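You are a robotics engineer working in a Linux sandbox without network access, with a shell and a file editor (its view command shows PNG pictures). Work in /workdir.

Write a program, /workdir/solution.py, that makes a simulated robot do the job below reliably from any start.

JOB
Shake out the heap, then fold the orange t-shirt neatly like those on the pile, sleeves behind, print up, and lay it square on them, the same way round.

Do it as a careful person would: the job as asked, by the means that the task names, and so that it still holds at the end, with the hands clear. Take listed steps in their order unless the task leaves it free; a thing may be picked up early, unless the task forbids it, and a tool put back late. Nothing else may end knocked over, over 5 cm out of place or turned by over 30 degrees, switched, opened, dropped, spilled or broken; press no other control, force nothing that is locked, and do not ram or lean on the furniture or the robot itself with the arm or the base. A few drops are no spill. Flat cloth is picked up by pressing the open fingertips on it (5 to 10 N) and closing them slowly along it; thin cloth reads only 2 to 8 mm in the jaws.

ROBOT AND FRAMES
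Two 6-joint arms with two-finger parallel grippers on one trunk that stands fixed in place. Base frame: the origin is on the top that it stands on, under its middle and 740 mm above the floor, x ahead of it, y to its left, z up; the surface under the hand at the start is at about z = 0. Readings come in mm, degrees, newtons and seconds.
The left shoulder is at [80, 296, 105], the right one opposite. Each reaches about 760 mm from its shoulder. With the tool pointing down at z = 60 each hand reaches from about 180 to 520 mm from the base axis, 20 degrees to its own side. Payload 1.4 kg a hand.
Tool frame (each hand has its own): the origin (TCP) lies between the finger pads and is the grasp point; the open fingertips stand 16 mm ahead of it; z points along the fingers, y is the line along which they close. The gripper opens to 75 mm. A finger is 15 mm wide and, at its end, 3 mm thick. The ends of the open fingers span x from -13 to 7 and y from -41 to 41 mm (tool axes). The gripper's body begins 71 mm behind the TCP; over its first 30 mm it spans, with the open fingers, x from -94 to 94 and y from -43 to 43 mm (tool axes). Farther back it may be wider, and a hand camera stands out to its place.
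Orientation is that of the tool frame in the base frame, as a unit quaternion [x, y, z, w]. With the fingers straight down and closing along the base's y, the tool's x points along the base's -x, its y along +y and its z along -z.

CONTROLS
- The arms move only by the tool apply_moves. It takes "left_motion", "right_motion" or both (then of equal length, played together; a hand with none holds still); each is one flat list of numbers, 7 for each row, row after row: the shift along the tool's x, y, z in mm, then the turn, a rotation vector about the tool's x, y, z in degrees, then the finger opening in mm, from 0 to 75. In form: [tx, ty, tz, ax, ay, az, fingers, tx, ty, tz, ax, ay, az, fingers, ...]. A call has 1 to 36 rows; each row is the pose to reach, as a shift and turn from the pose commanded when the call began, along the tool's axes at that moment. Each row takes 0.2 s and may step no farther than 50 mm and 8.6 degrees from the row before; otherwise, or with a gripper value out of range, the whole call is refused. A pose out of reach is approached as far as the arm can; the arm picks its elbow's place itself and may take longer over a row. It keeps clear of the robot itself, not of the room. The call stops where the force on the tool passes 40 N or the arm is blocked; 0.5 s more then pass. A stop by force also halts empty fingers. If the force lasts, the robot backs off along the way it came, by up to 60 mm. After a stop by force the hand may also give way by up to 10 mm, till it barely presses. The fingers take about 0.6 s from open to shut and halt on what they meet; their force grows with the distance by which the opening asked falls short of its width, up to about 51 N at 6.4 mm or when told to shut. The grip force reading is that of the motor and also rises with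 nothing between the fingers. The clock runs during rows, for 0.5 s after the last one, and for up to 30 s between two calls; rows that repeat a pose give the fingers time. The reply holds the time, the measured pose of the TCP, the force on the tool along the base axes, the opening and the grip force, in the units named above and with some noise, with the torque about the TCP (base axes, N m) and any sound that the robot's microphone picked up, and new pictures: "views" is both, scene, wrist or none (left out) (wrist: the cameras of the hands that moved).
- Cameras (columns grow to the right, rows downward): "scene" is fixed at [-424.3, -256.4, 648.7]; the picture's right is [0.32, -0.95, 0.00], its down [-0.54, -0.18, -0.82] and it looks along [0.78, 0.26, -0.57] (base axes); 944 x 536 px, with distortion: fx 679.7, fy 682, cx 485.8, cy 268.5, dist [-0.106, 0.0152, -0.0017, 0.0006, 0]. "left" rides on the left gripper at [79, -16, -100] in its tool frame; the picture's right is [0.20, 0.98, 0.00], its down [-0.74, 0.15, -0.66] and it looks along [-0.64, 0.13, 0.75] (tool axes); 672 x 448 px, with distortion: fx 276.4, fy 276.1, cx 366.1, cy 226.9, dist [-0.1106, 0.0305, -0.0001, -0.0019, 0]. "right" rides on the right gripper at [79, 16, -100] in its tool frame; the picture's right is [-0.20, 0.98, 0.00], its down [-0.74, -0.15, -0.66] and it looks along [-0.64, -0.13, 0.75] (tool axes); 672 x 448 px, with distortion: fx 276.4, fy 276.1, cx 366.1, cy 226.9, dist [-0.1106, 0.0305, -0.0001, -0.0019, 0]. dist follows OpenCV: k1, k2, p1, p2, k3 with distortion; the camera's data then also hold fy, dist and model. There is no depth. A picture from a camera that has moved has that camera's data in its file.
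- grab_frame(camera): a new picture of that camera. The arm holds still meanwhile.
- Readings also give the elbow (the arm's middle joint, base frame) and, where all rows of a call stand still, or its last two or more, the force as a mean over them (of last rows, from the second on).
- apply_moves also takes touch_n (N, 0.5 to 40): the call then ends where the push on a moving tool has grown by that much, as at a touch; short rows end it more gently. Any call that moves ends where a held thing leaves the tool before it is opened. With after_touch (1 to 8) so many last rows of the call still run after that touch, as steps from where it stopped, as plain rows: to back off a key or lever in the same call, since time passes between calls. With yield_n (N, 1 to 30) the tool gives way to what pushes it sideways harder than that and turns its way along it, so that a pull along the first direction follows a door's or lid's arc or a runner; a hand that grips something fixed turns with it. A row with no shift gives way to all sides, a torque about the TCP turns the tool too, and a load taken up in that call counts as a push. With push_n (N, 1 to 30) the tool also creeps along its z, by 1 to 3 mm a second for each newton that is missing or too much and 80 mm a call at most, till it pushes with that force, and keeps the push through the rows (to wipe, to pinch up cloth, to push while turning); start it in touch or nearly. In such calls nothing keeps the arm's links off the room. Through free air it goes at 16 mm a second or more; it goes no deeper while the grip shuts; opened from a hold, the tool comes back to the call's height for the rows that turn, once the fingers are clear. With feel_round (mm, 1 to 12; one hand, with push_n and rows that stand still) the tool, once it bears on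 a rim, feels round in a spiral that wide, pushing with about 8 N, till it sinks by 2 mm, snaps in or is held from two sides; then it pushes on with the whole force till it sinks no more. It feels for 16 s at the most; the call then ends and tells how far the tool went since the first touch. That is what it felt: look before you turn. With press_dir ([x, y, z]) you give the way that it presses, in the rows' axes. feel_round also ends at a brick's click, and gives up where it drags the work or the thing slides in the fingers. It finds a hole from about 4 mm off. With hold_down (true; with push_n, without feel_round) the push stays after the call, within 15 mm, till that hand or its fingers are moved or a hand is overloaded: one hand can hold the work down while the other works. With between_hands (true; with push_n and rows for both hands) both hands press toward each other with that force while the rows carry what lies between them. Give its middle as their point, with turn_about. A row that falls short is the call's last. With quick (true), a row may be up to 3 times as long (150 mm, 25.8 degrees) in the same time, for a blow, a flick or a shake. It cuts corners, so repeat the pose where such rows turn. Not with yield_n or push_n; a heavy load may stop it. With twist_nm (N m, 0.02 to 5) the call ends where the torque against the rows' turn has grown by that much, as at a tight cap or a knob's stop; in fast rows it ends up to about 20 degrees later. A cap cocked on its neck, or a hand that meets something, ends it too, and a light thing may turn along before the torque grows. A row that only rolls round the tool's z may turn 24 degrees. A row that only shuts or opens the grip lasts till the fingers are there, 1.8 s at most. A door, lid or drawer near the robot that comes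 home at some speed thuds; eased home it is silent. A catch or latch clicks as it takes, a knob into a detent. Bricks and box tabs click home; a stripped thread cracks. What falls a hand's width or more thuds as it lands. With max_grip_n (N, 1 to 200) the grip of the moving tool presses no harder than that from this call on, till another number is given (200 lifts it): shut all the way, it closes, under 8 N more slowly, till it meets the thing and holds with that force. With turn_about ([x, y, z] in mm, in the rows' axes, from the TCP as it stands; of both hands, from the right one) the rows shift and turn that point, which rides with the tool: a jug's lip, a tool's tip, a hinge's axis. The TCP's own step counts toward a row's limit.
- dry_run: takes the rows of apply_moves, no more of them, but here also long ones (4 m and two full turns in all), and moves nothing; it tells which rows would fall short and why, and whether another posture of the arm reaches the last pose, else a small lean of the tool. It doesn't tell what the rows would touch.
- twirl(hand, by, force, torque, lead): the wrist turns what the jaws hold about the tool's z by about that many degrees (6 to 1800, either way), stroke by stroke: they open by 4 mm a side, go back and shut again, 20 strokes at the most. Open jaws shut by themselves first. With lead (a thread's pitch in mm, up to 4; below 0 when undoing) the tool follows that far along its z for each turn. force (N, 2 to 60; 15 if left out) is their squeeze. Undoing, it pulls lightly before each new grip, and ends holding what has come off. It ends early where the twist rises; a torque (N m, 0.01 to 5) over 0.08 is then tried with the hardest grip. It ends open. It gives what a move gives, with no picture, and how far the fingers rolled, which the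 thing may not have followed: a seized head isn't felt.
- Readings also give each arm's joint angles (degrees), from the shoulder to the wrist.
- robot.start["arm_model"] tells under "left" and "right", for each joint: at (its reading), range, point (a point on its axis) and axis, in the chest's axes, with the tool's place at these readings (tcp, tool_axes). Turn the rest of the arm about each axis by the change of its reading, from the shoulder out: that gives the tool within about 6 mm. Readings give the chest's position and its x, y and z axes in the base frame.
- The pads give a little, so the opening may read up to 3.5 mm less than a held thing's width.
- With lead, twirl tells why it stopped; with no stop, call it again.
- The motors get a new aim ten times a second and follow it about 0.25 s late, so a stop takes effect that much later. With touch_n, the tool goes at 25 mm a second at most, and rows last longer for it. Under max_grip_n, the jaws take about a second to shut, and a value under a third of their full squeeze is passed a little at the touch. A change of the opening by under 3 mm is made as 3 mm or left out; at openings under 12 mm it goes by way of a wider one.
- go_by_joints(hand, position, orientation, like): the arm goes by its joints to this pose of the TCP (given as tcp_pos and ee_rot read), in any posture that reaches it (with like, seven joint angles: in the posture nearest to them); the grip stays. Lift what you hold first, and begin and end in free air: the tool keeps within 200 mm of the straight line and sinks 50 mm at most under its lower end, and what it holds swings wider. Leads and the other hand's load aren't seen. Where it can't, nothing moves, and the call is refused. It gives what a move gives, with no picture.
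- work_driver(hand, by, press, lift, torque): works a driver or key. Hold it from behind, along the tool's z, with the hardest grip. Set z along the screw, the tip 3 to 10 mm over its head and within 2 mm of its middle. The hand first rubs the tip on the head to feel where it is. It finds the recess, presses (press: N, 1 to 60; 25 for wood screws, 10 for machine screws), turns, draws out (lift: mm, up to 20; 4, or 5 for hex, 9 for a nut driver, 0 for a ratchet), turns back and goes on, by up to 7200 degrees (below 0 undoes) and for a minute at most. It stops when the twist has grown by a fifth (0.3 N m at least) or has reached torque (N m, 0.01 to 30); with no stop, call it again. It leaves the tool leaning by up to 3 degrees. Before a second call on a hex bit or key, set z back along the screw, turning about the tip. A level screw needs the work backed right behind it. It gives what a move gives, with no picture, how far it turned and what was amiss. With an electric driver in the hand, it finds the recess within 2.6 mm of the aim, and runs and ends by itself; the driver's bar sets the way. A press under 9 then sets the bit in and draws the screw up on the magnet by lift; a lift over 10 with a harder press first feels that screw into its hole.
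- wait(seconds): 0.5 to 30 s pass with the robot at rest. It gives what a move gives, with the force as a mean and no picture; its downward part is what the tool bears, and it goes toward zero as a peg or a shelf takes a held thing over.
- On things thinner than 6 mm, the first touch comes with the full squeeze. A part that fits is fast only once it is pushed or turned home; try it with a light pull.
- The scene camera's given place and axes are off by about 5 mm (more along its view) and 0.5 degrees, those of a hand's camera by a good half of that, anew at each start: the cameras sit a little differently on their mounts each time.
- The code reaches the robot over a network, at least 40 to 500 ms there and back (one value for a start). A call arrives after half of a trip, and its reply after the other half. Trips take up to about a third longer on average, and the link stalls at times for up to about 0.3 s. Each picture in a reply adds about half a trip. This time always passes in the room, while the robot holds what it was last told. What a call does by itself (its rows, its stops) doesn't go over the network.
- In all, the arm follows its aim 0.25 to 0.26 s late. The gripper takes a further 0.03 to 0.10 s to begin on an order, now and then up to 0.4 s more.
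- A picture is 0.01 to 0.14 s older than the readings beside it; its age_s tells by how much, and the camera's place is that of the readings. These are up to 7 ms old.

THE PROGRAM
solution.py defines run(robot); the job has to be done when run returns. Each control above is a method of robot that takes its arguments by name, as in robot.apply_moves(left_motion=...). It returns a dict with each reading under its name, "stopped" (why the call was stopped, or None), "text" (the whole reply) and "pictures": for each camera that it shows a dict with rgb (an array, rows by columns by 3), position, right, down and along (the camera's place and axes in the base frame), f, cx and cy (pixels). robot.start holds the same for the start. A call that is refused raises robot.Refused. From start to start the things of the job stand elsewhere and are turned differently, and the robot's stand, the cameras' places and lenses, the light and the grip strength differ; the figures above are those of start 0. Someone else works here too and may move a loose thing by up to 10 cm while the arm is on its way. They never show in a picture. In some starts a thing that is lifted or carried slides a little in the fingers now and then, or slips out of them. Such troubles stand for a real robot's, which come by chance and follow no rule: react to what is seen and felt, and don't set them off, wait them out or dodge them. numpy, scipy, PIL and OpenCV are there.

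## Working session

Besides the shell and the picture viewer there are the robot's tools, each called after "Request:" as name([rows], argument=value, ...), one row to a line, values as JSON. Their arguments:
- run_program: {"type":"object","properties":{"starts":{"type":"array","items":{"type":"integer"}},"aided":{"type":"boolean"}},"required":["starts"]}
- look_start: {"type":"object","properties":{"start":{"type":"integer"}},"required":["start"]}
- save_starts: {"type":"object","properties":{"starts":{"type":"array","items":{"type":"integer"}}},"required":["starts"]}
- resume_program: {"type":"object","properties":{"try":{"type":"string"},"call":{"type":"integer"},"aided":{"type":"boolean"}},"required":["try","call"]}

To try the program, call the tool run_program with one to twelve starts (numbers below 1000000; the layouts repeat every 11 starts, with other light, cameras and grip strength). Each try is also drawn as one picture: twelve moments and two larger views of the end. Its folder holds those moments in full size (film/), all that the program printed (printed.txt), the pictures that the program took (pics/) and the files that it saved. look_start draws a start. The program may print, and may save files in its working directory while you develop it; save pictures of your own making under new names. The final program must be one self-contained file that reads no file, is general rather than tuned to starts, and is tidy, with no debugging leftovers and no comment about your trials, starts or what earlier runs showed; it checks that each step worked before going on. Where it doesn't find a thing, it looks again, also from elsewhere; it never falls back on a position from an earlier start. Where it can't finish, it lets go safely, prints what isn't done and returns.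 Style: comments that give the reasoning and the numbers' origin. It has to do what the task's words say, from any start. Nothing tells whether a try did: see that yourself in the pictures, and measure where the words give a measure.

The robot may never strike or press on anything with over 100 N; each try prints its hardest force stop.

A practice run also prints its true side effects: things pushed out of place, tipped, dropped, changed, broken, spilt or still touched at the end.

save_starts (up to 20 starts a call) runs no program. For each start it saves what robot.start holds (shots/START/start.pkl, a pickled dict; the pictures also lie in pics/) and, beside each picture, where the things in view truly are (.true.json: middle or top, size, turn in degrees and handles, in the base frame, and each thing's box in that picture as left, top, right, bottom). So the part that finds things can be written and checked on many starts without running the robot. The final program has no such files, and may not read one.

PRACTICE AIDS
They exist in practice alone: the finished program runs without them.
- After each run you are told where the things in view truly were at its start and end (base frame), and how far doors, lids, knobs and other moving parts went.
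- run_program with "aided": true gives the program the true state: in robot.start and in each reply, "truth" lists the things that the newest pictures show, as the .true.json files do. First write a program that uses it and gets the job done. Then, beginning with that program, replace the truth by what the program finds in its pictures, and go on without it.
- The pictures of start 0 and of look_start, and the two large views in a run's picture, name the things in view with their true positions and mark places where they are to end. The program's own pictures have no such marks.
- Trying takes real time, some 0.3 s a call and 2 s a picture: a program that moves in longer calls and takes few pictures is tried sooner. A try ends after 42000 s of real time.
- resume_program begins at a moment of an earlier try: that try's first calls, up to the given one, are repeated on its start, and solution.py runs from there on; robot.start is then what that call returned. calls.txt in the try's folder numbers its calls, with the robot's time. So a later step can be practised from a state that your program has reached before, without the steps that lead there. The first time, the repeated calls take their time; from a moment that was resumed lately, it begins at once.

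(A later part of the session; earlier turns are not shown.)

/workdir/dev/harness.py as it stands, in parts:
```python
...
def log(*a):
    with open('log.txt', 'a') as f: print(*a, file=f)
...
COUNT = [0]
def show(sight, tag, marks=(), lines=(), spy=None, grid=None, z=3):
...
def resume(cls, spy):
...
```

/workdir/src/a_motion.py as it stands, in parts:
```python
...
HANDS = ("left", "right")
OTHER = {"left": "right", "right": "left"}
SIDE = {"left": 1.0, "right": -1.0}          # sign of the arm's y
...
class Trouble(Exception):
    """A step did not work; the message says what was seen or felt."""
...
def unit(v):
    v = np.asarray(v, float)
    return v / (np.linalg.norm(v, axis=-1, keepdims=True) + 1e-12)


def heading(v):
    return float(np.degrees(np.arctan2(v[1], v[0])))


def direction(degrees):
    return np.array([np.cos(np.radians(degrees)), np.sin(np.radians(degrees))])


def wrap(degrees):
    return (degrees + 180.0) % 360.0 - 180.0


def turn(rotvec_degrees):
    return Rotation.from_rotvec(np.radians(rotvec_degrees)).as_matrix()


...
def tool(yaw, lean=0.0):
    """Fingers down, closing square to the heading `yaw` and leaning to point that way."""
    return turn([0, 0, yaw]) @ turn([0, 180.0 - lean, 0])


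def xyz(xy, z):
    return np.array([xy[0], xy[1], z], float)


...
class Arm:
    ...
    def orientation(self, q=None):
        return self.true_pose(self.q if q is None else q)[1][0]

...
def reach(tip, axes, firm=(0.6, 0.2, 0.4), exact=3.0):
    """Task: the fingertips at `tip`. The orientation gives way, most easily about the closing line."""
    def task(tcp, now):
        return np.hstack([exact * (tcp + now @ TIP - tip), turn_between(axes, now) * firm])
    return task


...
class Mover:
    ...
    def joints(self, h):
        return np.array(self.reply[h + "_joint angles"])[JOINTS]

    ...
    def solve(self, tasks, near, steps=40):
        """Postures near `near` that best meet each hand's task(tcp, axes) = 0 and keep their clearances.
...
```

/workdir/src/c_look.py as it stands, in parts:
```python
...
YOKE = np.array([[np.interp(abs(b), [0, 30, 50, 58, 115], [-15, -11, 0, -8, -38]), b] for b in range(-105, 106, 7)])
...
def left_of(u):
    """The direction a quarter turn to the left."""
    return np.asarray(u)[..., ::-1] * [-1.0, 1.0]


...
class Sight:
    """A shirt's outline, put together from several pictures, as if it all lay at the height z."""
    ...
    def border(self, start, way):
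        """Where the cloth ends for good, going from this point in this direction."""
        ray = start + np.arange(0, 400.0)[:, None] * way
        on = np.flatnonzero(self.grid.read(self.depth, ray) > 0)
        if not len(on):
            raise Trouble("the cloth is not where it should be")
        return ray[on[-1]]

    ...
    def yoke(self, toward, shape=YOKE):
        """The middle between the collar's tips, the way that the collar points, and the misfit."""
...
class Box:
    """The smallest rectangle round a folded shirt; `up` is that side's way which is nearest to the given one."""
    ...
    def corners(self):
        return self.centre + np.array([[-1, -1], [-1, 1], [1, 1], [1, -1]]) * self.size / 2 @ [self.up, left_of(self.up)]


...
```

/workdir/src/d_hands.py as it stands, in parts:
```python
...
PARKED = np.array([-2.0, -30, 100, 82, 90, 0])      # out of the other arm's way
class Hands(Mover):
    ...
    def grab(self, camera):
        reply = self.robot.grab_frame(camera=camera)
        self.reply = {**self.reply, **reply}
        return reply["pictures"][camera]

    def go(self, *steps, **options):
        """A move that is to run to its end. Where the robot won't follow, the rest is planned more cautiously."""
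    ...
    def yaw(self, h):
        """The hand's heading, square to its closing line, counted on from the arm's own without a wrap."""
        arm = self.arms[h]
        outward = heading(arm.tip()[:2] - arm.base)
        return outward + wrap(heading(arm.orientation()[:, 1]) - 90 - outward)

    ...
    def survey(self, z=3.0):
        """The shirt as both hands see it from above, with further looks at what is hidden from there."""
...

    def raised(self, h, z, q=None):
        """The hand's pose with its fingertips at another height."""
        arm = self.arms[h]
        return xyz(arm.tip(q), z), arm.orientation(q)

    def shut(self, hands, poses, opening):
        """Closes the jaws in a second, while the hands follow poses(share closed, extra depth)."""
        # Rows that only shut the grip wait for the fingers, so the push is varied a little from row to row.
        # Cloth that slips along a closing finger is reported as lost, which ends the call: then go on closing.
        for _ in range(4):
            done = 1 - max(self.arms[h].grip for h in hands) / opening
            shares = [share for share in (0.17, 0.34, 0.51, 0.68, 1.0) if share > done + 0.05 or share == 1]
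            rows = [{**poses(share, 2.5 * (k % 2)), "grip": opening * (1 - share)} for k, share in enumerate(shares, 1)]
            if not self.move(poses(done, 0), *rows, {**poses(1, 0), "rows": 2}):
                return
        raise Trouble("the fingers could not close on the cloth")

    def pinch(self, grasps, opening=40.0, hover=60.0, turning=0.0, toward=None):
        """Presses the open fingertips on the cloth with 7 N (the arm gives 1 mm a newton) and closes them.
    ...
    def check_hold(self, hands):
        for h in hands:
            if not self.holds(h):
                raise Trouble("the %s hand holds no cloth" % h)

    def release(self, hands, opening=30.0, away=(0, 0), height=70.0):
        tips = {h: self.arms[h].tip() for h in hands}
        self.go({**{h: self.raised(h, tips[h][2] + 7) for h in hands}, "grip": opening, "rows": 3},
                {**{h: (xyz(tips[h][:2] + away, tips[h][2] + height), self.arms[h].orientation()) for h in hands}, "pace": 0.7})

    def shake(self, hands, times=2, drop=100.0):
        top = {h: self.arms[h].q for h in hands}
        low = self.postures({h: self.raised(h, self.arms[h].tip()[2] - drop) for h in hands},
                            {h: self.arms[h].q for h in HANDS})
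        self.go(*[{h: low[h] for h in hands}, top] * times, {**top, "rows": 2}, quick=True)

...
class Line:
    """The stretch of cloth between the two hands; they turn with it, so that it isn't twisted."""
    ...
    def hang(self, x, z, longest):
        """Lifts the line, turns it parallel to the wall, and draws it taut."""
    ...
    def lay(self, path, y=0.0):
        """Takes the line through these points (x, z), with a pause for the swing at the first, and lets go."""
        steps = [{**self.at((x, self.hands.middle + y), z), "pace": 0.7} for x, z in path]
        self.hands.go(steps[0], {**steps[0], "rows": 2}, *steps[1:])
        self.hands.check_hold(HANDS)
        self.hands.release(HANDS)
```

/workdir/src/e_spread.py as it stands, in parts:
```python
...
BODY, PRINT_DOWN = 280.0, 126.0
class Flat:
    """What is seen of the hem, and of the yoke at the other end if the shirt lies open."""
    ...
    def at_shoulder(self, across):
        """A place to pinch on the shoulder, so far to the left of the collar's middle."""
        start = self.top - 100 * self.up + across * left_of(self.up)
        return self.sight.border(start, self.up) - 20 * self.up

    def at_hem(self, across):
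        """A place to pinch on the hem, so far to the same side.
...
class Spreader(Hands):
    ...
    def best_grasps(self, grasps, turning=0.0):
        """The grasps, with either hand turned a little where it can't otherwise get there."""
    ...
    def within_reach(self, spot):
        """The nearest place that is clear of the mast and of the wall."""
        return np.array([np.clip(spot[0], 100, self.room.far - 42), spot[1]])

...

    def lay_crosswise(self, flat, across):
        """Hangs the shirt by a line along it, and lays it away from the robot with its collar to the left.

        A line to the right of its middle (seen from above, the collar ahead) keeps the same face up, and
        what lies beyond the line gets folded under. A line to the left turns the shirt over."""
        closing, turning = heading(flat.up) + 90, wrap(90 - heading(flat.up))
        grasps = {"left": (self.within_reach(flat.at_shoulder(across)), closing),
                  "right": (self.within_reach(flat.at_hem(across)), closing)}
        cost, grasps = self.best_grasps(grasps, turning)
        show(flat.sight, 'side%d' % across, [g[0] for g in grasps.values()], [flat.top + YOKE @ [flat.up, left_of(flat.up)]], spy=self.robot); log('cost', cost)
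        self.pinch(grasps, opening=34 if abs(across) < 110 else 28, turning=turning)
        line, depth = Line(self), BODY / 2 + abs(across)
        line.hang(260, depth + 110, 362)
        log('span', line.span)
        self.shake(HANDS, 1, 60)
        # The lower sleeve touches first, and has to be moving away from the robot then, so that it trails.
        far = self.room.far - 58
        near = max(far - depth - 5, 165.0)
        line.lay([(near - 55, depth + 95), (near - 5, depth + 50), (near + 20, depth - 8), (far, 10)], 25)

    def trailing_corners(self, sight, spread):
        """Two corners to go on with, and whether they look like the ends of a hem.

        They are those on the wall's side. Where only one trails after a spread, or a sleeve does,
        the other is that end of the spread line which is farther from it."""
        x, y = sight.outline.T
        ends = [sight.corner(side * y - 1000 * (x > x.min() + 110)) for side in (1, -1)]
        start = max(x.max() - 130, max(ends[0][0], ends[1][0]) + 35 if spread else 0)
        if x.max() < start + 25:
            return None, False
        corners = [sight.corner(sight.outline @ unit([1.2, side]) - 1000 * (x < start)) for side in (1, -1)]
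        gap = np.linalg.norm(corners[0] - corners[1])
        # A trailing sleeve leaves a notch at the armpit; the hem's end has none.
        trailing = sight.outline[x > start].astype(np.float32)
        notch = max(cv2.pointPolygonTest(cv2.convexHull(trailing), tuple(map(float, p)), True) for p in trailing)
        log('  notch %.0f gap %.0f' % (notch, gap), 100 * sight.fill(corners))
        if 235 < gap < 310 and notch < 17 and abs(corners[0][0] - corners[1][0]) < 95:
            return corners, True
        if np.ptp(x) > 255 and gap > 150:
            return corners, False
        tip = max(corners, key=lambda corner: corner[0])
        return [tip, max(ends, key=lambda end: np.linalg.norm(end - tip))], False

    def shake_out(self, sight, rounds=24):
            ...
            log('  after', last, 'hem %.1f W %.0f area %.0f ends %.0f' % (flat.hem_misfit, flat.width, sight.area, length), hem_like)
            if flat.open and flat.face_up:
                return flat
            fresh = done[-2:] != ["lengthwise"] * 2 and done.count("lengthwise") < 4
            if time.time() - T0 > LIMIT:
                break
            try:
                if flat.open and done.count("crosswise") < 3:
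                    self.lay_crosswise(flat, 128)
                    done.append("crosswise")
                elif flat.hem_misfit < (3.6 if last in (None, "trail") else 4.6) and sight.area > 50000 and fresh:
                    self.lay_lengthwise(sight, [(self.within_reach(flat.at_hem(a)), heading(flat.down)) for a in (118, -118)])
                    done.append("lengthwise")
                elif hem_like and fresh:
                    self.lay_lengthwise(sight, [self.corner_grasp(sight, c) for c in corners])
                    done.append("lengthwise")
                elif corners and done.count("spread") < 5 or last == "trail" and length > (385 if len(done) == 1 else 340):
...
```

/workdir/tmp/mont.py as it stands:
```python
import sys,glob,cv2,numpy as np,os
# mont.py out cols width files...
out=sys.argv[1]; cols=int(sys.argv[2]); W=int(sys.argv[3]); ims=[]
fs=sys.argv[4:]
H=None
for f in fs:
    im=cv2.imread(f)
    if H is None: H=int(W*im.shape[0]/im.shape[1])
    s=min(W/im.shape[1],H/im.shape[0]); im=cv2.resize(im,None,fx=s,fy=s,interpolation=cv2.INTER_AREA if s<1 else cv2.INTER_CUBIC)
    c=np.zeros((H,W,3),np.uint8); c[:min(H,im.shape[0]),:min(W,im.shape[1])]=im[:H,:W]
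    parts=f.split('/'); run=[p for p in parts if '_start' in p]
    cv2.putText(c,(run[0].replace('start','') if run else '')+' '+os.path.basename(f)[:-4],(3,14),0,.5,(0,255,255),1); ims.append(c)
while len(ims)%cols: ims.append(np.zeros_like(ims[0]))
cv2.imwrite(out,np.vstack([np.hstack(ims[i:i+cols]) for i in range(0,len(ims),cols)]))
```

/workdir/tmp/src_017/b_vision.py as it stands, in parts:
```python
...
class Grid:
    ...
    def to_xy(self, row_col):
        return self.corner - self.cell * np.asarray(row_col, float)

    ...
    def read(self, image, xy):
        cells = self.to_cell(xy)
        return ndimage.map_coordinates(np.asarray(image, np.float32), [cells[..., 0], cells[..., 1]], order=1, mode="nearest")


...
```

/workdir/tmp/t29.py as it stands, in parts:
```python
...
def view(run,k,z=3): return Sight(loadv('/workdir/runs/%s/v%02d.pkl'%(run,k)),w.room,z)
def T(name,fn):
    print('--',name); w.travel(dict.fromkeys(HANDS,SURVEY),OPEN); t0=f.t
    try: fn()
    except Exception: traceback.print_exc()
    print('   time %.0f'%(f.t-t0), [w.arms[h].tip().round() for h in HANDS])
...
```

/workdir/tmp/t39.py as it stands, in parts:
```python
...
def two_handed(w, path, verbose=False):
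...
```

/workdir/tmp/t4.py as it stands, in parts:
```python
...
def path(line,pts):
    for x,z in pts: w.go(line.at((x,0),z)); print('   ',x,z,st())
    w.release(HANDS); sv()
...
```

```bash
cd /workdir/tmp; cat > t41.py <<'EOF'
from t39 import *
def grasp_path(top, hd, delta, tilt):
    u = direction(hd); l = left_of(u); path = []
    for opening in (60, 0):
        step = {}
        for h in HANDS:
            out = direction(hd + SIDE[h] * delta); anchor = top - 58 * u + SIDE[h] * 58 * l
            step[h] = (xyz(anchor + opening / 2 * out, 12), turn(tilt * np.cross([0, 0, 1], xyz(out, 0))) @ tool(heading(out) - 90), (1.5, .2, .4))
        path.append(step)
    return path
for hd in map(int, sys.argv[1:]):
  for c in ((318, 60), (318, 0), (280, 30), (240, 30)):
    top = np.array(c) + 100 * direction(hd); out = []
    for delta in (30, 60, 90):
        for tilt in (12, 25):
            r = two_handed(w, grasp_path(top, hd, delta, tilt)); out.append('%5d %5d' % tuple(r[1]))
    print(hd, c, *out, sep=' |', flush=True)
EOF
(python3 t41.py 90 75 60 > o1.txt & python3 t41.py 45 20 0 > o2.txt; wait); cat o1.txt o2.txt
```

```text
90 |(318, 60) |  683   332 | 1323  1307 | 1303   629 | 1781  2184 | 1484   958 | 3082  1708
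90 |(318, 0) |  201   121 |  615   499 |  885   440 | 1363  1166 | 1463   633 | 2665  1416
90 |(280, 30) |  149   152 |  465   537 |  262    47 | 1258   652 |  373   106 | 1265   644
90 |(240, 30) |   97    40 |  504   368 |   26     3 |  539   184 |   27     4 |  464   106
75 |(318, 60) | 1297   667 | 1370  1325 | 1918   626 | 1934  2342 | 1739   352 |  885   541
75 |(318, 0) |  554   306 | 1007  1165 | 1518   477 | 2291  1397 | 1739   371 |  885   541
75 |(280, 30) |  305   118 | 1212   853 |  341    78 | 1380   841 |  200    75 |  436   159
75 |(240, 30) |   59    43 |  677   340 |   32     0 |  547   194 |   49     0 |  129    68
60 |(318, 60) | 1901  1407 | 1899  1422 | 2898  1030 | 4592  2150 | 1189   217 | 2532   881
60 |(318, 0) | 1269  1397 | 1338  1285 | 2414   701 | 4268  1929 | 1189   217 |  592   333
60 |(280, 30) |  287    68 | 1320  1046 |  470   168 | 1510   759 |  104    42 |  226    90
60 |(240, 30) |   24    35 |  551   317 |   89     1 |  582   254 |   27     4 |   73    36
45 |(318, 60) | 2623  1108 | 3069  3127 | 2093   453 | 3781  1406 |  250    99 |  305   158
45 |(318, 0) | 3597  3256 | 3126  1752 | 2095   479 | 3783  1442 |  250    99 |  305   158
45 |(280, 30) |  494   231 | 1286   670 |  268    91 |  481   186 |   57    25 |   94    51
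45 |(240, 30) |  117    92 |  481   230 |   68    36 |  151    83 |   13     3 |   36    18
20 |(318, 60) | 1397   337 | 2882   592 |  361    89 |  308   147 |   52    39 |   62    46
20 |(318, 0) | 1908   859 | 3267  1769 |  224    87 |  312   145 |   51    35 |   62    46
20 |(280, 30) |  223    99 |  471   224 |   47    38 |   86    54 |   14     9 |   22    15
20 |(240, 30) |   64    87 |  176    89 |   12    46 |   37    16 |    1     0 |    5     2
0 |(318, 60) |  351   138 | 1073   247 |   87    52 |  123    82 |   28    31 |   28    26
0 |(318, 0) |  351   142 |  606   240 |   87    52 |  123    82 |   29    26 |   28    29
0 |(280, 30) |  104    65 |  211   126 |   28    48 |   53    33 |    5     4 |    5     4
0 |(240, 30) |   32    65 |   94    35 |    1    87 |   13     3 |    0     0 |    0     0
```

```bash
cd /workdir; cp -r src tmp/src_021; python3 - <<'EOF'
import re
p='src/d_hands.py'; s=open(p).read()
old=s[s.index("    def raised(self, h, z, q=None):"):s.index("    def shut(self")]
new='''    def two_handed(self, path):
        """The worst cost and the postures along a path of {hand: (tip, axes, firmness)}, with each hand either way round."""
        options, parked = [], dict.fromkeys(HANDS, PARKED)
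        for h in HANDS:
            tip, axes, _ = path[0][h]
            outward, own = heading(tip[:2] - self.arms[h].base), []
            lean = turn(20 * np.cross([0, 0, 1], unit(xyz(tip - path[0][OTHER[h]][0], 0))))
            for flip in (turn([0, 0, 0]), turn([0, 0, 180])):
                roll = wrap(heading((axes @ flip)[:, 1]) - 90 - outward)
                if abs(roll) < 140:
                    seed = np.array([-SIDE[h] * outward, 5, 115, 50, 90, np.clip(SIDE[h] * roll, -110, 110)])
                    own.append((h, flip, self.solve({h: reach(tip, lean @ axes @ flip)}, {**parked, h: seed})[0][h]))
            options.append(own)
        found = []
        for choice in itertools.product(*options):
            postures, worst = [{h: seed for h, _, seed in choice}], 0.0
            for step in path:
                q, cost = self.solve({h: reach(step[h][0], step[h][1] @ flip, step[h][2]) for h, flip, _ in choice}, postures[-1])
                postures, worst = postures + [q], max(worst, cost)
                if found and worst > min(f[0] for f in found):
                    break
            found.append((worst, postures[1:]))
        return min(found, key=lambda f: f[0])

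'''+old
s=s.replace(old,new); open(p,'w').write(s)
p='src/e_spread.py'; s=open(p).read()
old=s[s.index("    def lay_crosswise"):s.index("    def trailing_corners")]
new='''    def lay_crosswise(self, flat, at_shoulder, at_hem):
        """Hangs the shirt by a line along it, so far from its middle, and lays it down turned over.

        It is laid away from the robot with its collar to the right, and what lay beyond the line ends on top."""
        closing, turning = heading(flat.up) + 90, wrap(-90 - heading(flat.up))
        grasps = {"left": (self.within_reach(flat.at_hem(-at_hem)), closing),
                  "right": (self.within_reach(flat.at_shoulder(-at_shoulder)), closing)}
        cost, grasps = self.best_grasps(grasps, turning)
        show(flat.sight, 'side%d' % at_shoulder, [g[0] for g in grasps.values()], [flat.top + YOKE @ [flat.up, left_of(flat.up)]], spy=self.robot); log('cost', cost)
        self.pinch(grasps, opening=34 if at_shoulder < 110 else 28, turning=turning)
        line, depth = Line(self), BODY / 2 + at_shoulder
        line.hang(260, depth + 110, 362)
        log('span', line.span)
        self.shake(HANDS, 1, 60)
        # The lower sleeve hangs 80 mm below the body. It touches first, and has to trail from then on.
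        far = self.room.far - 56
        line.lay([(98, depth + 86), (185, depth - 20), (far, 10)], -12)

'''
s=s.replace(old,new).replace("self.lay_crosswise(flat, 128)","self.lay_crosswise(flat, 128, 128)"); open(p,'w').write(s)
EOF
cat > src/g_fold.py <<'EOF'


# ---------------------------------------------------------------- folding

LOOP = 14.0         # the cloth is springy: a fold is a loop, which takes up this much more than a crease


def tilted(out, tilt):
    """Fingers down and closing along `out`, with the gripper's body leaning that way."""
    return turn(tilt * np.cross([0, 0, 1], xyz(out, 0))) @ tool(heading(out) - 90)


class Strip:
    """The shirt lying crosswise, back up and collar to the right, with its far side folded in."""

    def __init__(self, sight):
        self.sight, y = sight, sight.outline[:, 1]
        edge = np.array([sight.border(np.array([sight.centre[0], t]), direction(0)) for t in np.linspace(y.min() + 70, y.max() - 30, 12)])
        slope, offset = np.polyfit(edge[:, 1], edge[:, 0], 1)
        self.up = -unit([slope, 1.0])
        self.inward = -left_of(self.up)
        self.top, _, self.misfit = sight.yoke(self.up, YOKE[np.abs(YOKE[:, 1]) <= 70])
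        self.half = (self.top - [offset, 0]) @ self.inward
        self.origin = self.top - self.half * self.inward
        self.length = (self.top - sight.border(self.top - 200 * self.up, -self.up)) @ self.up
        self.widths = np.array([self.width(down) for down in (60, 100, 140, 200, 280, self.length - 30)])
        log('strip half %.0f length %.0f misfit %.1f head %.0f' % (self.half, self.length, self.misfit, heading(self.up)), np.round(self.widths), self.origin)

    def at(self, down, across):
        """The place so far down from the collar's tips, and so far in from the far edge."""
        return self.origin - down * self.up + across * self.inward

    def across(self, point):
        return (point - self.origin) @ self.inward

    def width(self, down):
        return self.across(self.sight.border(self.at(down, 40), self.inward))


class Folder(Pusher):
    """Folds the flat shirt and lays it on the pile."""

    def fold_near_side(self, strip):
        """Takes the near sleeve's tip and the hem's corner over a line that mirrors the far edge."""
        sight, up, inward = strip.sight, strip.up, strip.inward
        width = np.clip(2 * strip.half, 166, 178)
        lines = {"right": width, "left": width - 12}
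        tip = sight.outline[(strip.across(sight.outline) - 1000 * ((sight.outline - strip.top) @ up < -220)).argmax()]
        side = sight.border(strip.at(strip.length - 40, width), inward)
        corner = sight.border(side - 13 * inward, -up) + 13 * up
        way = sight.inward(tip)
        cost, grasps = self.best_grasps({"left": (corner, heading(inward)), "right": (self.within_reach(tip + 15 * way), heading(way))})
        log('cost', cost, 'sleeve tip', strip.across(tip))
        show(sight, 'fold1', [g[0] for g in grasps.values()] + [strip.top], [[strip.at(0, 0), strip.at(strip.length, 0), strip.at(strip.length, width - 12), strip.at(0, width)]], spy=self.robot)
        self.pinch(grasps, opening=30)
        start = {h: self.arms[h].tip()[:2] for h in HANDS}
        travel = {h: 2 * (strip.across(start[h]) - lines[h]) - 24 for h in HANDS}
        axes = {h: tool(self.yaw(h)) for h in HANDS}
        log('travel', travel)

        def pose(h, share):
            gone, left = share * travel[h], (1 - share) * travel[h]
            z = min(0.4 * travel[h] + 18, 24 + 0.95 * gone, 18 + left)
            return xyz(start[h] - gone * inward, z), turn(35 * share * np.cross([0, 0, 1], xyz(-inward, 0))) @ axes[h]

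        self.go(*[{h: pose(h, share) for h in HANDS} for share in (0.05, 0.2, 0.35, 0.5, 0.65, 0.8, 0.92, 1)], pace=0.55)
        self.check_hold(HANDS)
        self.release(HANDS, 28, -8 * inward, 60)

    def fold_in_half(self, strip, loft=85.0):
        """Takes both shoulders over to the hem, which brings the print to the top."""
        up, inward, opening = strip.up, strip.inward, 48.0
        edges = {"right": 0.0, "left": np.median(strip.widths[:3])}
        middle = (strip.widths[-1] + strip.widths[3]) / 4
        anchors = {h: strip.at(58, edges[h] - SIDE[h] * 19) for h in HANDS}
        span = np.linalg.norm(anchors["left"] - anchors["right"])
        ends = {h: strip.at(strip.length + 24 - 58, middle + SIDE[h] * span / 2) for h in HANDS}
        length, found = strip.length + 24 - 2 * 58, []
        for slants in ((30, 30), (20, 45), (45, 45), (45, 20)):
            outs = {h: direction(heading(up) - SIDE[h] * slant) for h, slant in zip(HANDS, slants)}
            path = [{h: (xyz(anchors[h] + gap / 2 * outs[h], 0), tilted(outs[h], 6), (1.5, 0.2, 0.4)) for h in HANDS} for gap in (opening, 0)]
            for share, z, pitch, firm in ((0.04, 30, 0, 0.4), (0.25, loft, 0, 0.3), (0.5, loft, 0, 0.3), (0.78, loft, -10, 0.3), (1, 24, -15, 0.5)):
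                path.append({h: (xyz(anchors[h] + share * (ends[h] - anchors[h]), z),
                                 turn(pitch * np.cross([0, 0, 1], xyz(up, 0))) @ tilted(outs[h], 0), (firm, 0.2, 0.4)) for h in HANDS})
            found.append((*self.two_handed(path), outs))
            log('  half', slants, '%.0f' % found[-1][0])
            if found[-1][0] < 170:
                break
        cost, postures, outs = min(found, key=lambda f: f[0])
        show(strip.sight, 'strip', list(anchors.values()) + [anchors[h] + opening * outs[h] for h in HANDS] + list(ends.values()), spy=self.robot)
        if cost > 900:
            raise Trouble("the hands can't get at the shoulders")
        q = postures[0]
        self.travel(self.postures({h: self.raised(h, 65, q[h]) for h in HANDS}, q), opening)
        self.go({**{h: self.raised(h, 18, q[h]) for h in HANDS}, "pace": 0.6}, {**{h: self.raised(h, -2, q[h]) for h in HANDS}, "rows": 2})
        level = {h: self.arms[h].tip(self.joints(h))[2] for h in HANDS}
        log('level', level)
        self.shut(HANDS, lambda share, more: {h: (xyz(anchors[h] + (1 - share) * opening / 2 * outs[h], level[h] - 7 - 2 * share - more),
                                                  self.arms[h].orientation(q[h])) for h in HANDS}, opening)
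        self.check_hold(HANDS)
        steps = [{**q, "straight": True, "pace": 0.55} for q in postures[2:]]
        self.go(*steps[:3]); shots(self, 'mid', ('scene', 'left', 'right'))
        self.go(*steps[3:]); shots(self, 'down', ('scene', 'left', 'right'))
        self.check_hold(HANDS)
        self.release(HANDS, 34, -20 * up, 60)
EOF
cat >> dev/harness.py <<'EOF'
LIMIT = 1e9
def shots(w, tag, cams=('scene',)):
    for c in cams: cv2.imwrite('h%02d_%s_%s.jpg' % (COUNT[0], tag, c[0]), w.grab(c)['rgb'][..., ::-1])
def packet_view(w, up, tag='packet', z=14):
    s = w.survey(z); box = Box(s, up); log('packet', box.centre, heading(box.up), box.size, box.fill); show(s, tag, [], [box.corners()], spy=w.robot, z=z); shots(w, tag)
    return s, box
EOF
cat > dev/e16.py <<'EOF'
def experiment(spy):
    w = resume(Folder, spy)
    w.lay_crosswise(Flat(w.survey()), 98, 90)
    w.fold_near_side(Strip(w.survey(8)))
    w.fold_in_half(Strip(w.survey(10)))
    packet_view(w, direction(90))
EOF
dev/mk.sh dev/e16.py; cd tmp; cat > t42.py <<'EOF'
from t29 import *
w.__class__=Folder; ns['shots']=lambda *a,**k: None
def mirror(s):
    m=Sight.__new__(Sight); m.__dict__.update(s.__dict__); m.mask=np.roll(s.mask[:,::-1],8,1); m.depth=np.roll(s.depth[:,::-1],8,1)
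    m.centre=m.grid.xy[m.mask].mean(0); c=max(cv2.findContours(m.mask.astype(np.uint8),0,1)[0],key=len); m.outline=m.grid.to_xy(c[:,0,::-1]); return m
if __name__=='__main__':
  T('lay',lambda: w.lay_crosswise(Flat(view('020_start5',1)),98,90))
  T('near',lambda: w.fold_near_side(Strip(mirror(view('020_start5',2,8)))))
  t=time.time(); T('half',lambda: w.fold_in_half(Strip(mirror(view('019_start5',1,8))))); print(time.time()-t)
EOF
python3 t42.py; grep -v '^#' log.txt
```

```text
1497 solution.py
-- lay
  crowd left row 0 of 14 9 idx 9 [299. 236. 109.]
  crowd right row 0 of 14 10 idx 9 [ 298. -237.  113.]
   time 26 [array([389., 167.,  80.]), array([ 389., -191.,   80.])]
-- near
   time 13 [array([270., 115.,  78.]), array([ 267., -153.,   78.])]
-- half
   time 18 [array([244., 121.,  84.]), array([385., 119.,  84.])]
1.895209789276123
  flat: yoke 2.1 print 2032 up True length 273
cost 27.377473925332954
span 358.0000007759442
strip half 70 length 383 misfit 1.6 head -88 [214. 228. 219. 222. 223. 216.] [ 405.8 -244.8]
cost 2.488042045008458 sleeve tip 227.98607072629326
travel {'left': np.float64(73.99771100542893), 'right': np.float64(70.11128283140795)}
strip half 102 length 384 misfit 1.3 head -91 [176. 179. 180. 183. 186. 188.] [ 400.6 -251.6]
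  half (30, 30) 489
  half (20, 45) 706
  half (45, 45) 701
  half (45, 20) 508
level {'left': np.float64(-1.9939853622452226), 'right': np.float64(-2.1793872054871173)}
```

```bash
cd /workdir/tmp; cat > t43.py <<'EOF'
from t39 import *
def fold_path(x, y, tilt, slants, span=136, L=385, pitch_end=-15):
    up = direction(-90); anchors = {h: np.array([x - SIDE[h] * span / 2, y + 58]) for h in HANDS}; ends = {h: anchors[h] + [0, L + 24 - 116] for h in HANDS}; opening = 48; loft = 85
    outs = {h: direction(heading(up) - SIDE[h] * slant) for h, slant in zip(HANDS, slants)}
    path = [{h: (xyz(anchors[h] + gap / 2 * outs[h], 0), tilted(outs[h], tilt), (1.5, 0.2, 0.4)) for h in HANDS} for gap in (opening, 0)]
    for share, z, pitch, firm in ((0.04, 30, 0, 0.4), (0.25, loft, 0, 0.3), (0.5, loft, 0, 0.3), (0.78, loft, -10, 0.3), (1, 24, pitch_end, 0.5)):
        path.append({h: (xyz(anchors[h] + share * (ends[h] - anchors[h]), z), turn(pitch * np.cross([0, 0, 1], xyz(up, 0))) @ tilted(outs[h], 0), (firm, 0.2, 0.4)) for h in HANDS})
    return path
for x in map(int, sys.argv[1:]):
  for y in (-190, -220, -250):
   for tilt in (0, 6):
    for sl in ((30,30),(45,45),(20,45)):
        r = two_handed(w, fold_path(x, y, tilt, sl)); q = r[2]
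        print(x, y, tilt, sl, np.round(r[1]).astype(int), r[3], *[[np.round(np.degrees(np.arcsin(w.arms[h].orientation(q[k][h])[2,:2]))).astype(int).tolist() for h in HANDS] for k in (0, -1)], flush=True)
EOF
(python3 t43.py 300 > o1.txt & python3 t43.py 316 > o2.txt; wait); cat o1.txt o2.txt
```

```text
300 -190 0 (30, 30) [ 70  76  72  72  66  67 177] [1, 1] [[-30, 0], [-29, 0]] [[-28, -9], [-21, -2]]
300 -190 0 (45, 45) [124  68  69  64  66  66 123] [1, 1] [[-27, 1], [-32, -5]] [[-47, -10], [-26, -8]]
300 -190 0 (20, 45) [100  62  56 106  59 145 126] [1, 1] [[-30, -1], [-34, -1]] [[-27, -13], [-29, -2]]
300 -190 6 (30, 30) [ 86  81  73  74  68  66 233] [1, 1] [[-26, 8], [-32, 4]] [[-27, -12], [-32, -1]]
300 -190 6 (45, 45) [243  73  71  70  73  83 194] [1, 1] [[-16, 13], [-36, -1]] [[-27, 8], [-21, -2]]
300 -190 6 (20, 45) [113  72  90  67 100  59 138] [1, 1] [[-31, 6], [-40, 5]] [[-27, -12], [-32, -2]]
300 -220 0 (30, 30) [ 79  76  80 114  68  73  95] [1, 1] [[-29, 0], [-29, -1]] [[-30, -12], [-20, -4]]
300 -220 0 (45, 45) [99 70 69 76 68 59 77] [1, 1] [[-30, 0], [-35, -2]] [[-41, -7], [-17, -8]]
300 -220 0 (20, 45) [177  61  48  52  51  65 139] [0, 1] [[16, 5], [-39, 2]] [[23, 5], [-17, -7]]
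300 -220 6 (30, 30) [ 77  76  83  72  96 140  96] [1, 1] [[-27, 7], [-32, 6]] [[-30, -12], [-18, -5]]
300 -220 6 (45, 45) [106  81  69  67  62  83  77] [1, 1] [[-28, 6], [-41, 4]] [[-41, -6], [-17, -9]]
300 -220 6 (20, 45) [120  97  71  78  68 174  59] [1, 1] [[-29, 5], [-39, 3]] [[-29, -16], [-16, -7]]
300 -250 0 (30, 30) [79 83 83 81 66 74 79] [1, 1] [[-30, 0], [-29, -1]] [[-34, -12], [-21, -7]]
300 -250 0 (45, 45) [ 96  76  81  86  60 183 352] [1, 1] [[-32, 0], [-35, -1]] [[-17, 19], [-19, -8]]
300 -250 0 (20, 45) [105  68  66  80  64  81  52] [1, 1] [[-31, 2], [-34, -2]] [[-29, -14], [-15, -9]]
300 -250 6 (30, 30) [ 99 109 115  85 133  74  78] [1, 1] [[-25, 7], [-31, 3]] [[-34, -12], [-20, -8]]
300 -250 6 (45, 45) [308 108  96  84  63  61  55] [1, 1] [[-21, 9], [-35, 0]] [[-37, -6], [-12, -11]]
300 -250 6 (20, 45) [372  78  72  67  62  58  64] [1, 1] [[-25, 9], [-33, 5]] [[-28, -11], [-17, -6]]
316 -190 0 (30, 30) [127  98  99 100 107  97 144] [1, 1] [[-38, -1], [-37, 2]] [[-46, -13], [-28, -11]]
316 -190 0 (45, 45) [140 108 107  99 115  94  99] [1, 1] [[-34, -1], [-46, -3]] [[-45, -11], [-24, -11]]
316 -190 0 (20, 45) [205 101 106 138 135  95 119] [1, 1] [[-39, -3], [-44, -4]] [[-28, -20], [-26, -8]]
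316 -190 6 (30, 30) [243 103 100 124 101  89 144] [1, 1] [[-37, 6], [-42, 1]] [[-47, -13], [-28, -11]]
316 -190 6 (45, 45) [369 115 102 100  96 113 103] [1, 1] [[-36, 8], [-42, 12]] [[-45, -5], [-24, -11]]
316 -190 6 (20, 45) [205 122  90  95 104 124 241] [0, 1] [[27, -3], [-46, 7]] [[32, -3], [-22, -11]]
316 -220 0 (30, 30) [164 103 103 134 100  87 158] [1, 1] [[-39, -3], [-38, 0]] [[-32, -20], [-23, -12]]
316 -220 0 (45, 45) [161 152 111  97  96 100 100] [1, 1] [[-36, -3], [-46, -2]] [[-46, -6], [-21, -13]]
316 -220 0 (20, 45) [148 118  94 106 100 112 190] [0, 1] [[21, 4], [-46, -4]] [[28, 9], [-26, -9]]
316 -220 6 (30, 30) [150 105 120 103  98  92 120] [1, 1] [[-39, 5], [-39, 8]] [[-37, -8], [-29, -4]]
316 -220 6 (45, 45) [258 116 107 108  96 111 144] [1, 1] [[-38, 4], [-44, 12]] [[-38, 5], [-19, -14]]
316 -220 6 (20, 45) [359 135 130  99 122 101 102] [1, 1] [[-37, 5], [-46, -2]] [[-36, -10], [-20, -13]]
316 -250 0 (30, 30) [139 113 109 127 115  91  91] [1, 1] [[-41, 0], [-37, 2]] [[-39, -11], [-24, -11]]
316 -250 0 (45, 45) [154 110 109 107 111 115 102] [1, 1] [[-39, -1], [-46, 0]] [[-44, -4], [-22, -12]]
316 -250 0 (20, 45) [184 106 122 117  97 165 103] [1, 1] [[-41, 2], [-46, -2]] [[-31, -20], [-27, -8]]
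316 -250 6 (30, 30) [488 282 124 114 118 180 191] [0, 1] [[16, 8], [-44, 9]] [[34, 14], [-22, -15]]
316 -250 6 (45, 45) [734 442 123 182  94 120 123] [1, 1] [[-25, 11], [-34, -11]] [[-40, -1], [-22, -13]]
316 -250 6 (20, 45) [402 127 162 105 132 123 101] [1, 1] [[-34, 5], [-46, -6]] [[-36, -15], [-12, -17]]
```

```bash
cd /workdir; python3 - <<'EOF'
p='src/d_hands.py'; s=open(p).read()
old=s[s.index("        found = []\n        for choice in itertools.product(*options):"):s.index("    def raised(")]
new='''        found = []
        for choice in itertools.product(*options):
            tasks = [{h: reach(step[h][0], step[h][1] @ flip, step[h][2]) for h, flip, _ in choice} for step in path]
            solved = [self.solve(tasks[0], {h: seed for h, _, seed in choice})]
            for task in tasks[1:]:
                solved.append(self.solve(task, solved[-1][0]))
            # Hands this close together have many poor ways of wedging, so each posture is also tried from the next.
            for k in reversed(range(len(path) - 1)):
                solved[k] = min(solved[k], self.solve(tasks[k], solved[k + 1][0]), key=lambda f: f[1])
            found.append((max(cost for _, cost in solved), [q for q, _ in solved]))
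        return min(found, key=lambda f: f[0])

'''
s=s.replace(old,new).replace("lean = turn(20 * np.cross([0, 0, 1], unit(xyz(tip - path","lean = turn(30 * np.cross([0, 0, 1], unit(xyz(tip - path"); open(p,'w').write(s)
p='src/e_spread.py'; s=open(p).read()
s=s.replace("far = self.room.far - 56","far = self.room.far - 61").replace("[(98, depth + 86), (185, depth - 20), (far, 10)], -12)","[(95, depth + 86), (180, depth - 20), (far, 10)], 0)"); open(p,'w').write(s)
EOF
dev/mk.sh dev/e16.py; cd tmp; python3 t42.py; grep -v '^#' log.txt
```

```text
1498 solution.py
-- lay
  crowd left row 0 of 14 9 idx 9 [299. 236. 109.]
  crowd right row 0 of 14 10 idx 9 [ 298. -237.  113.]
   time 26 [array([384., 179.,  80.]), array([ 384., -179.,   80.])]
-- near
   time 13 [array([270., 115.,  78.]), array([ 267., -153.,   78.])]
-- half
   time 14 [array([244., 121.,  84.]), array([385., 119.,  84.])]
2.871488094329834
  flat: yoke 2.1 print 2032 up True length 273
cost 27.377473925332954
span 358.0000007759442
strip half 70 length 383 misfit 1.6 head -88 [214. 228. 219. 222. 223. 216.] [ 405.8 -244.8]
cost 2.488042045008458 sleeve tip 227.98607072629326
travel {'left': np.float64(73.99771100542955), 'right': np.float64(70.11128283140755)}
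strip half 102 length 384 misfit 1.3 head -91 [176. 179. 180. 183. 186. 188.] [ 400.6 -251.6]
  half (30, 30) 186
  half (20, 45) 321
  half (45, 45) 190
  half (45, 20) 103
level {'left': np.float64(-2.0000473286860245), 'right': np.float64(-2.179911505571493)}
```

Request:
resume_program(try="017_start5", call=35, aided=true)

```text
start 5: the program ran to its end; ended at 190 s after 46 calls; force stops 0; side effects: none; picture: runs/022_start5/film.png
truly, at the start (base frame, mm): small orange t-shirt middle [169.0, -89.0, 22.0], its own corners (two of the hem, then the upper outer ends) [[147.0, -4.0, 2.0], [89.0, -75.0, 10.0], [89.0, -159.0, 15.0], [268.0, -50.0, 1.0]], the middle of its top edge [128.0, -191.0, 7.0], 24% lying open; folded blue t-shirt middle [220.0, -482.0, 30.0], turned -88.0 degrees; folded grey t-shirt middle [227.0, -488.0, 10.0], turned -90.0 degrees
truly, at the end (base frame, mm): small orange t-shirt middle [298.0, 93.0, 15.0], its own corners (two of the hem, then the upper outer ends) [[282.0, 185.0, 11.0], [336.0, 175.0, 6.0], [278.0, 127.0, 17.0], [259.0, 66.0, 17.0]], the middle of its top edge [315.0, 136.0, 28.0], 28% lying open
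```

```bash
cd /workdir; grep -v truth runs/022_start5/log.txt | cut -c1-170; python3 tmp/mont.py tmp/m.jpg 3 640 runs/022_start5/v0[2-4]*.jpg runs/022_start5/h*.jpg
```

```text
#1 go_by 0 rows t=84.8 wall=3 
#2 go_by 0 rows t=85.8 wall=4 
#3 apply 1 rows t=86.8 wall=5  | l [260. 127. 315.] F[-0. -0. -1.] o73.5 g0 | r [ 260. -128.  316.] F[ 1. -0.  1.] o74.8 g0
#4 wait 0 rows t=88.3 wall=7 
  flat: yoke 1.7 print 2012 up True length 274
  view 1 side98 call 6 area 77620 unseen 0
cost 19.055858780484684
#7 apply 35 rows t=97.9 wall=22  | l [319. 133.  79.] F[1. 0. 0.] o34.0 g0 | r [116. 108.  75.] F[ 0. -1. -1.] o33.8 g0
#8 apply 4 rows t=99.5 wall=30  | l [320. 133.  18.] F[ 1. -0.  7.] o34.0 g0 | r [116. 111.  27.] F[-1. -0.  9.] o33.8 g0
#9 apply 8 rows t=102.1 wall=59  | l [320. 133.  18.] F[-0.  0.  5.] o3.0 g16 | r [116. 110.  28.] F[-1. -1.  4.] o3.5 g25
#10 apply 18 rows t=106.7 wall=111  | l [258.  98. 354.] F[ 0.  1. -1.] o3.0 g16 | r [250. -96. 359.] F[-0.  2.  1.] o3.5 g24
#11 apply 3 rows t=111.1 wall=156  | l [255. 183. 360.] F[-0. -2.  0.] o2.8 g15 | r [ 248. -180.  361.] F[-1.  3.  1.] o3.5 g24
#12 apply 1 rows t=112.1 wall=164  | l [254. 177. 358.] F[ 0. -0. -1.] o2.8 g16 | r [ 248. -176.  362.] F[-1.  3.  2.] o3.5 g24
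span 345.5485909055045
#13 apply 4 rows t=113.8 wall=178  | l [256. 179. 358.] F[-0. -1.  0.] o2.8 g15 | r [ 250. -176.  360.] F[-1. -0. -0.] o3.5 g25
#14 apply 30 rows t=120.9 wall=246  | l [381. 168.  25.] F[-1.  1.  1.] o2.5 g13 | r [ 376. -172.   28.] F[-1. -0. -0.] o3.2 g24
#15 apply 5 rows t=122.8 wall=264  | l [381. 171.  91.] F[-1.  1. -2.] o29.5 g0 | r [ 377. -176.   94.] F[ 0.  0. -0.] o30.2 g0
#16 apply 24 rows t=128.5 wall=272  | l [261. 127. 314.] F[-1. -2. -2.] o73.5 g0 | r [ 261. -127.  314.] F[2. 0. 0.] o75.0 g0
#17 wait 0 rows t=129.8 wall=274 
strip half 90 length 386 misfit 3.1 head -91 [244. 263. 276. 231. 237. 236.] [ 391.3 -203.2]
cost 2.5695820203329554 sleeve tip 279.6339721475455
  view 2 fold1 call 19 area 89436 unseen 0
#20 apply 23 rows t=137.2 wall=287  | l [173. 188.  78.] F[0. 0. 0.] o29.2 g0 | r [125. -66.  76.] F[ 0. -0. -1.] o29.0 g0
#21 apply 4 rows t=138.9 wall=299  | l [174. 187.  19.] F[-1.  0.  7.] o29.2 g0 | r [125. -66.  23.] F[-1.  2. 12.] o29.0 g0
#22 apply 8 rows t=141.4 wall=333  | l [179. 186.  19.] F[ 2. -0.  6.] o3.2 g58 | r [128. -66.  23.] F[-0. -1.  7.] o3.5 g58
travel {'left': np.float64(89.90918769744354), 'right': np.float64(149.27694643453447)}
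#23 apply 15 rows t=145.4 wall=387  | l [268. 181.  39.] F[ 2. -1.  0.] o3.0 g58 | r [282. -70.  33.] F[-0.  1.  1.] o3.2 g58
#24 apply 5 rows t=147.3 wall=408  | l [275. 184.  96.] F[ 0. -1. -1.] o28.0 g0 | r [289. -72.  89.] F[-1. -1. -2.] o28.0 g0
#25 apply 25 rows t=153.5 wall=421  | l [259. 127. 314.] F[1. 0. 2.] o73.0 g0 | r [ 261. -128.  316.] F[0. 0. 1.] o75.0 g0
#26 wait 0 rows t=154.8 wall=424 
strip half 93 length 383 misfit 3.3 head -90 [174. 176. 172. 172. 170. 166.] [ 389.5 -198.4]
  half (30, 30) 233
  half (20, 45) 128
  view 3 strip call 28 area 64088 unseen 0
#29 apply 36 rows t=165.9 wall=443  | l [ 220. -153.   74.] F[ 0. -0. -0.] o47.0 g0 | r [ 363. -214.  130.] F[-0.  0.  0.] o47.2 g0
#30 apply 2 rows t=167.1 wall=446  | l [ 220. -153.   74.] F[-0. -1.  1.] o47.0 g0 | r [ 380. -168.   80.] F[2. 2. 0.] o47.2 g0
#31 apply 4 rows t=168.8 wall=456  | l [ 220. -154.   21.] F[-0. -2.  6.] o47.0 g0 | r [ 384. -163.   21.] F[-1. -1.  6.] o47.2 g0
level {'left': np.float64(10.441372571769444), 'right': np.float64(9.188675413528303)}
#32 apply 8 rows t=171.3 wall=489  | l [ 231. -140.   20.] F[ 0. -3.  2.] o3.5 g22 | r [ 374. -146.   24.] F[ 0. -1.  3.] o4.0 g18
#33 apply 12 rows t=174.6 wall=536  | l [230.  10.  96.] F[ 1. -3.  0.] o3.2 g22 | r [363.  -4.  99.] F[-1. -1. -2.] o3.8 g17
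#37 apply 8 rows t=178.2 wall=588  | l [231. 158.  37.] F[ 1. -1.  1.] o3.2 g21 | r [364. 146.  41.] F[-3. -3.  0.] o3.8 g18
#41 apply 5 rows t=181.4 wall=646  | l [226. 179.  94.] F[-0. -1. -1.] o33.8 g0 | r [366. 166. 100.] F[2. 5. 1.] o33.8 g0
#42 apply 20 rows t=186.4 wall=669  | l [260. 127. 314.] F[-0. -0. -1.] o72.5 g0 | r [ 261. -127.  316.] F[1. 0. 1.] o72.8 g0
#43 wait 0 rows t=187.7 wall=671 
packet [302.9 102.6] 86.0 [177.  188.1] 0.9440617843586361
  view 4 packet call 45 area 31436 unseen 0
```

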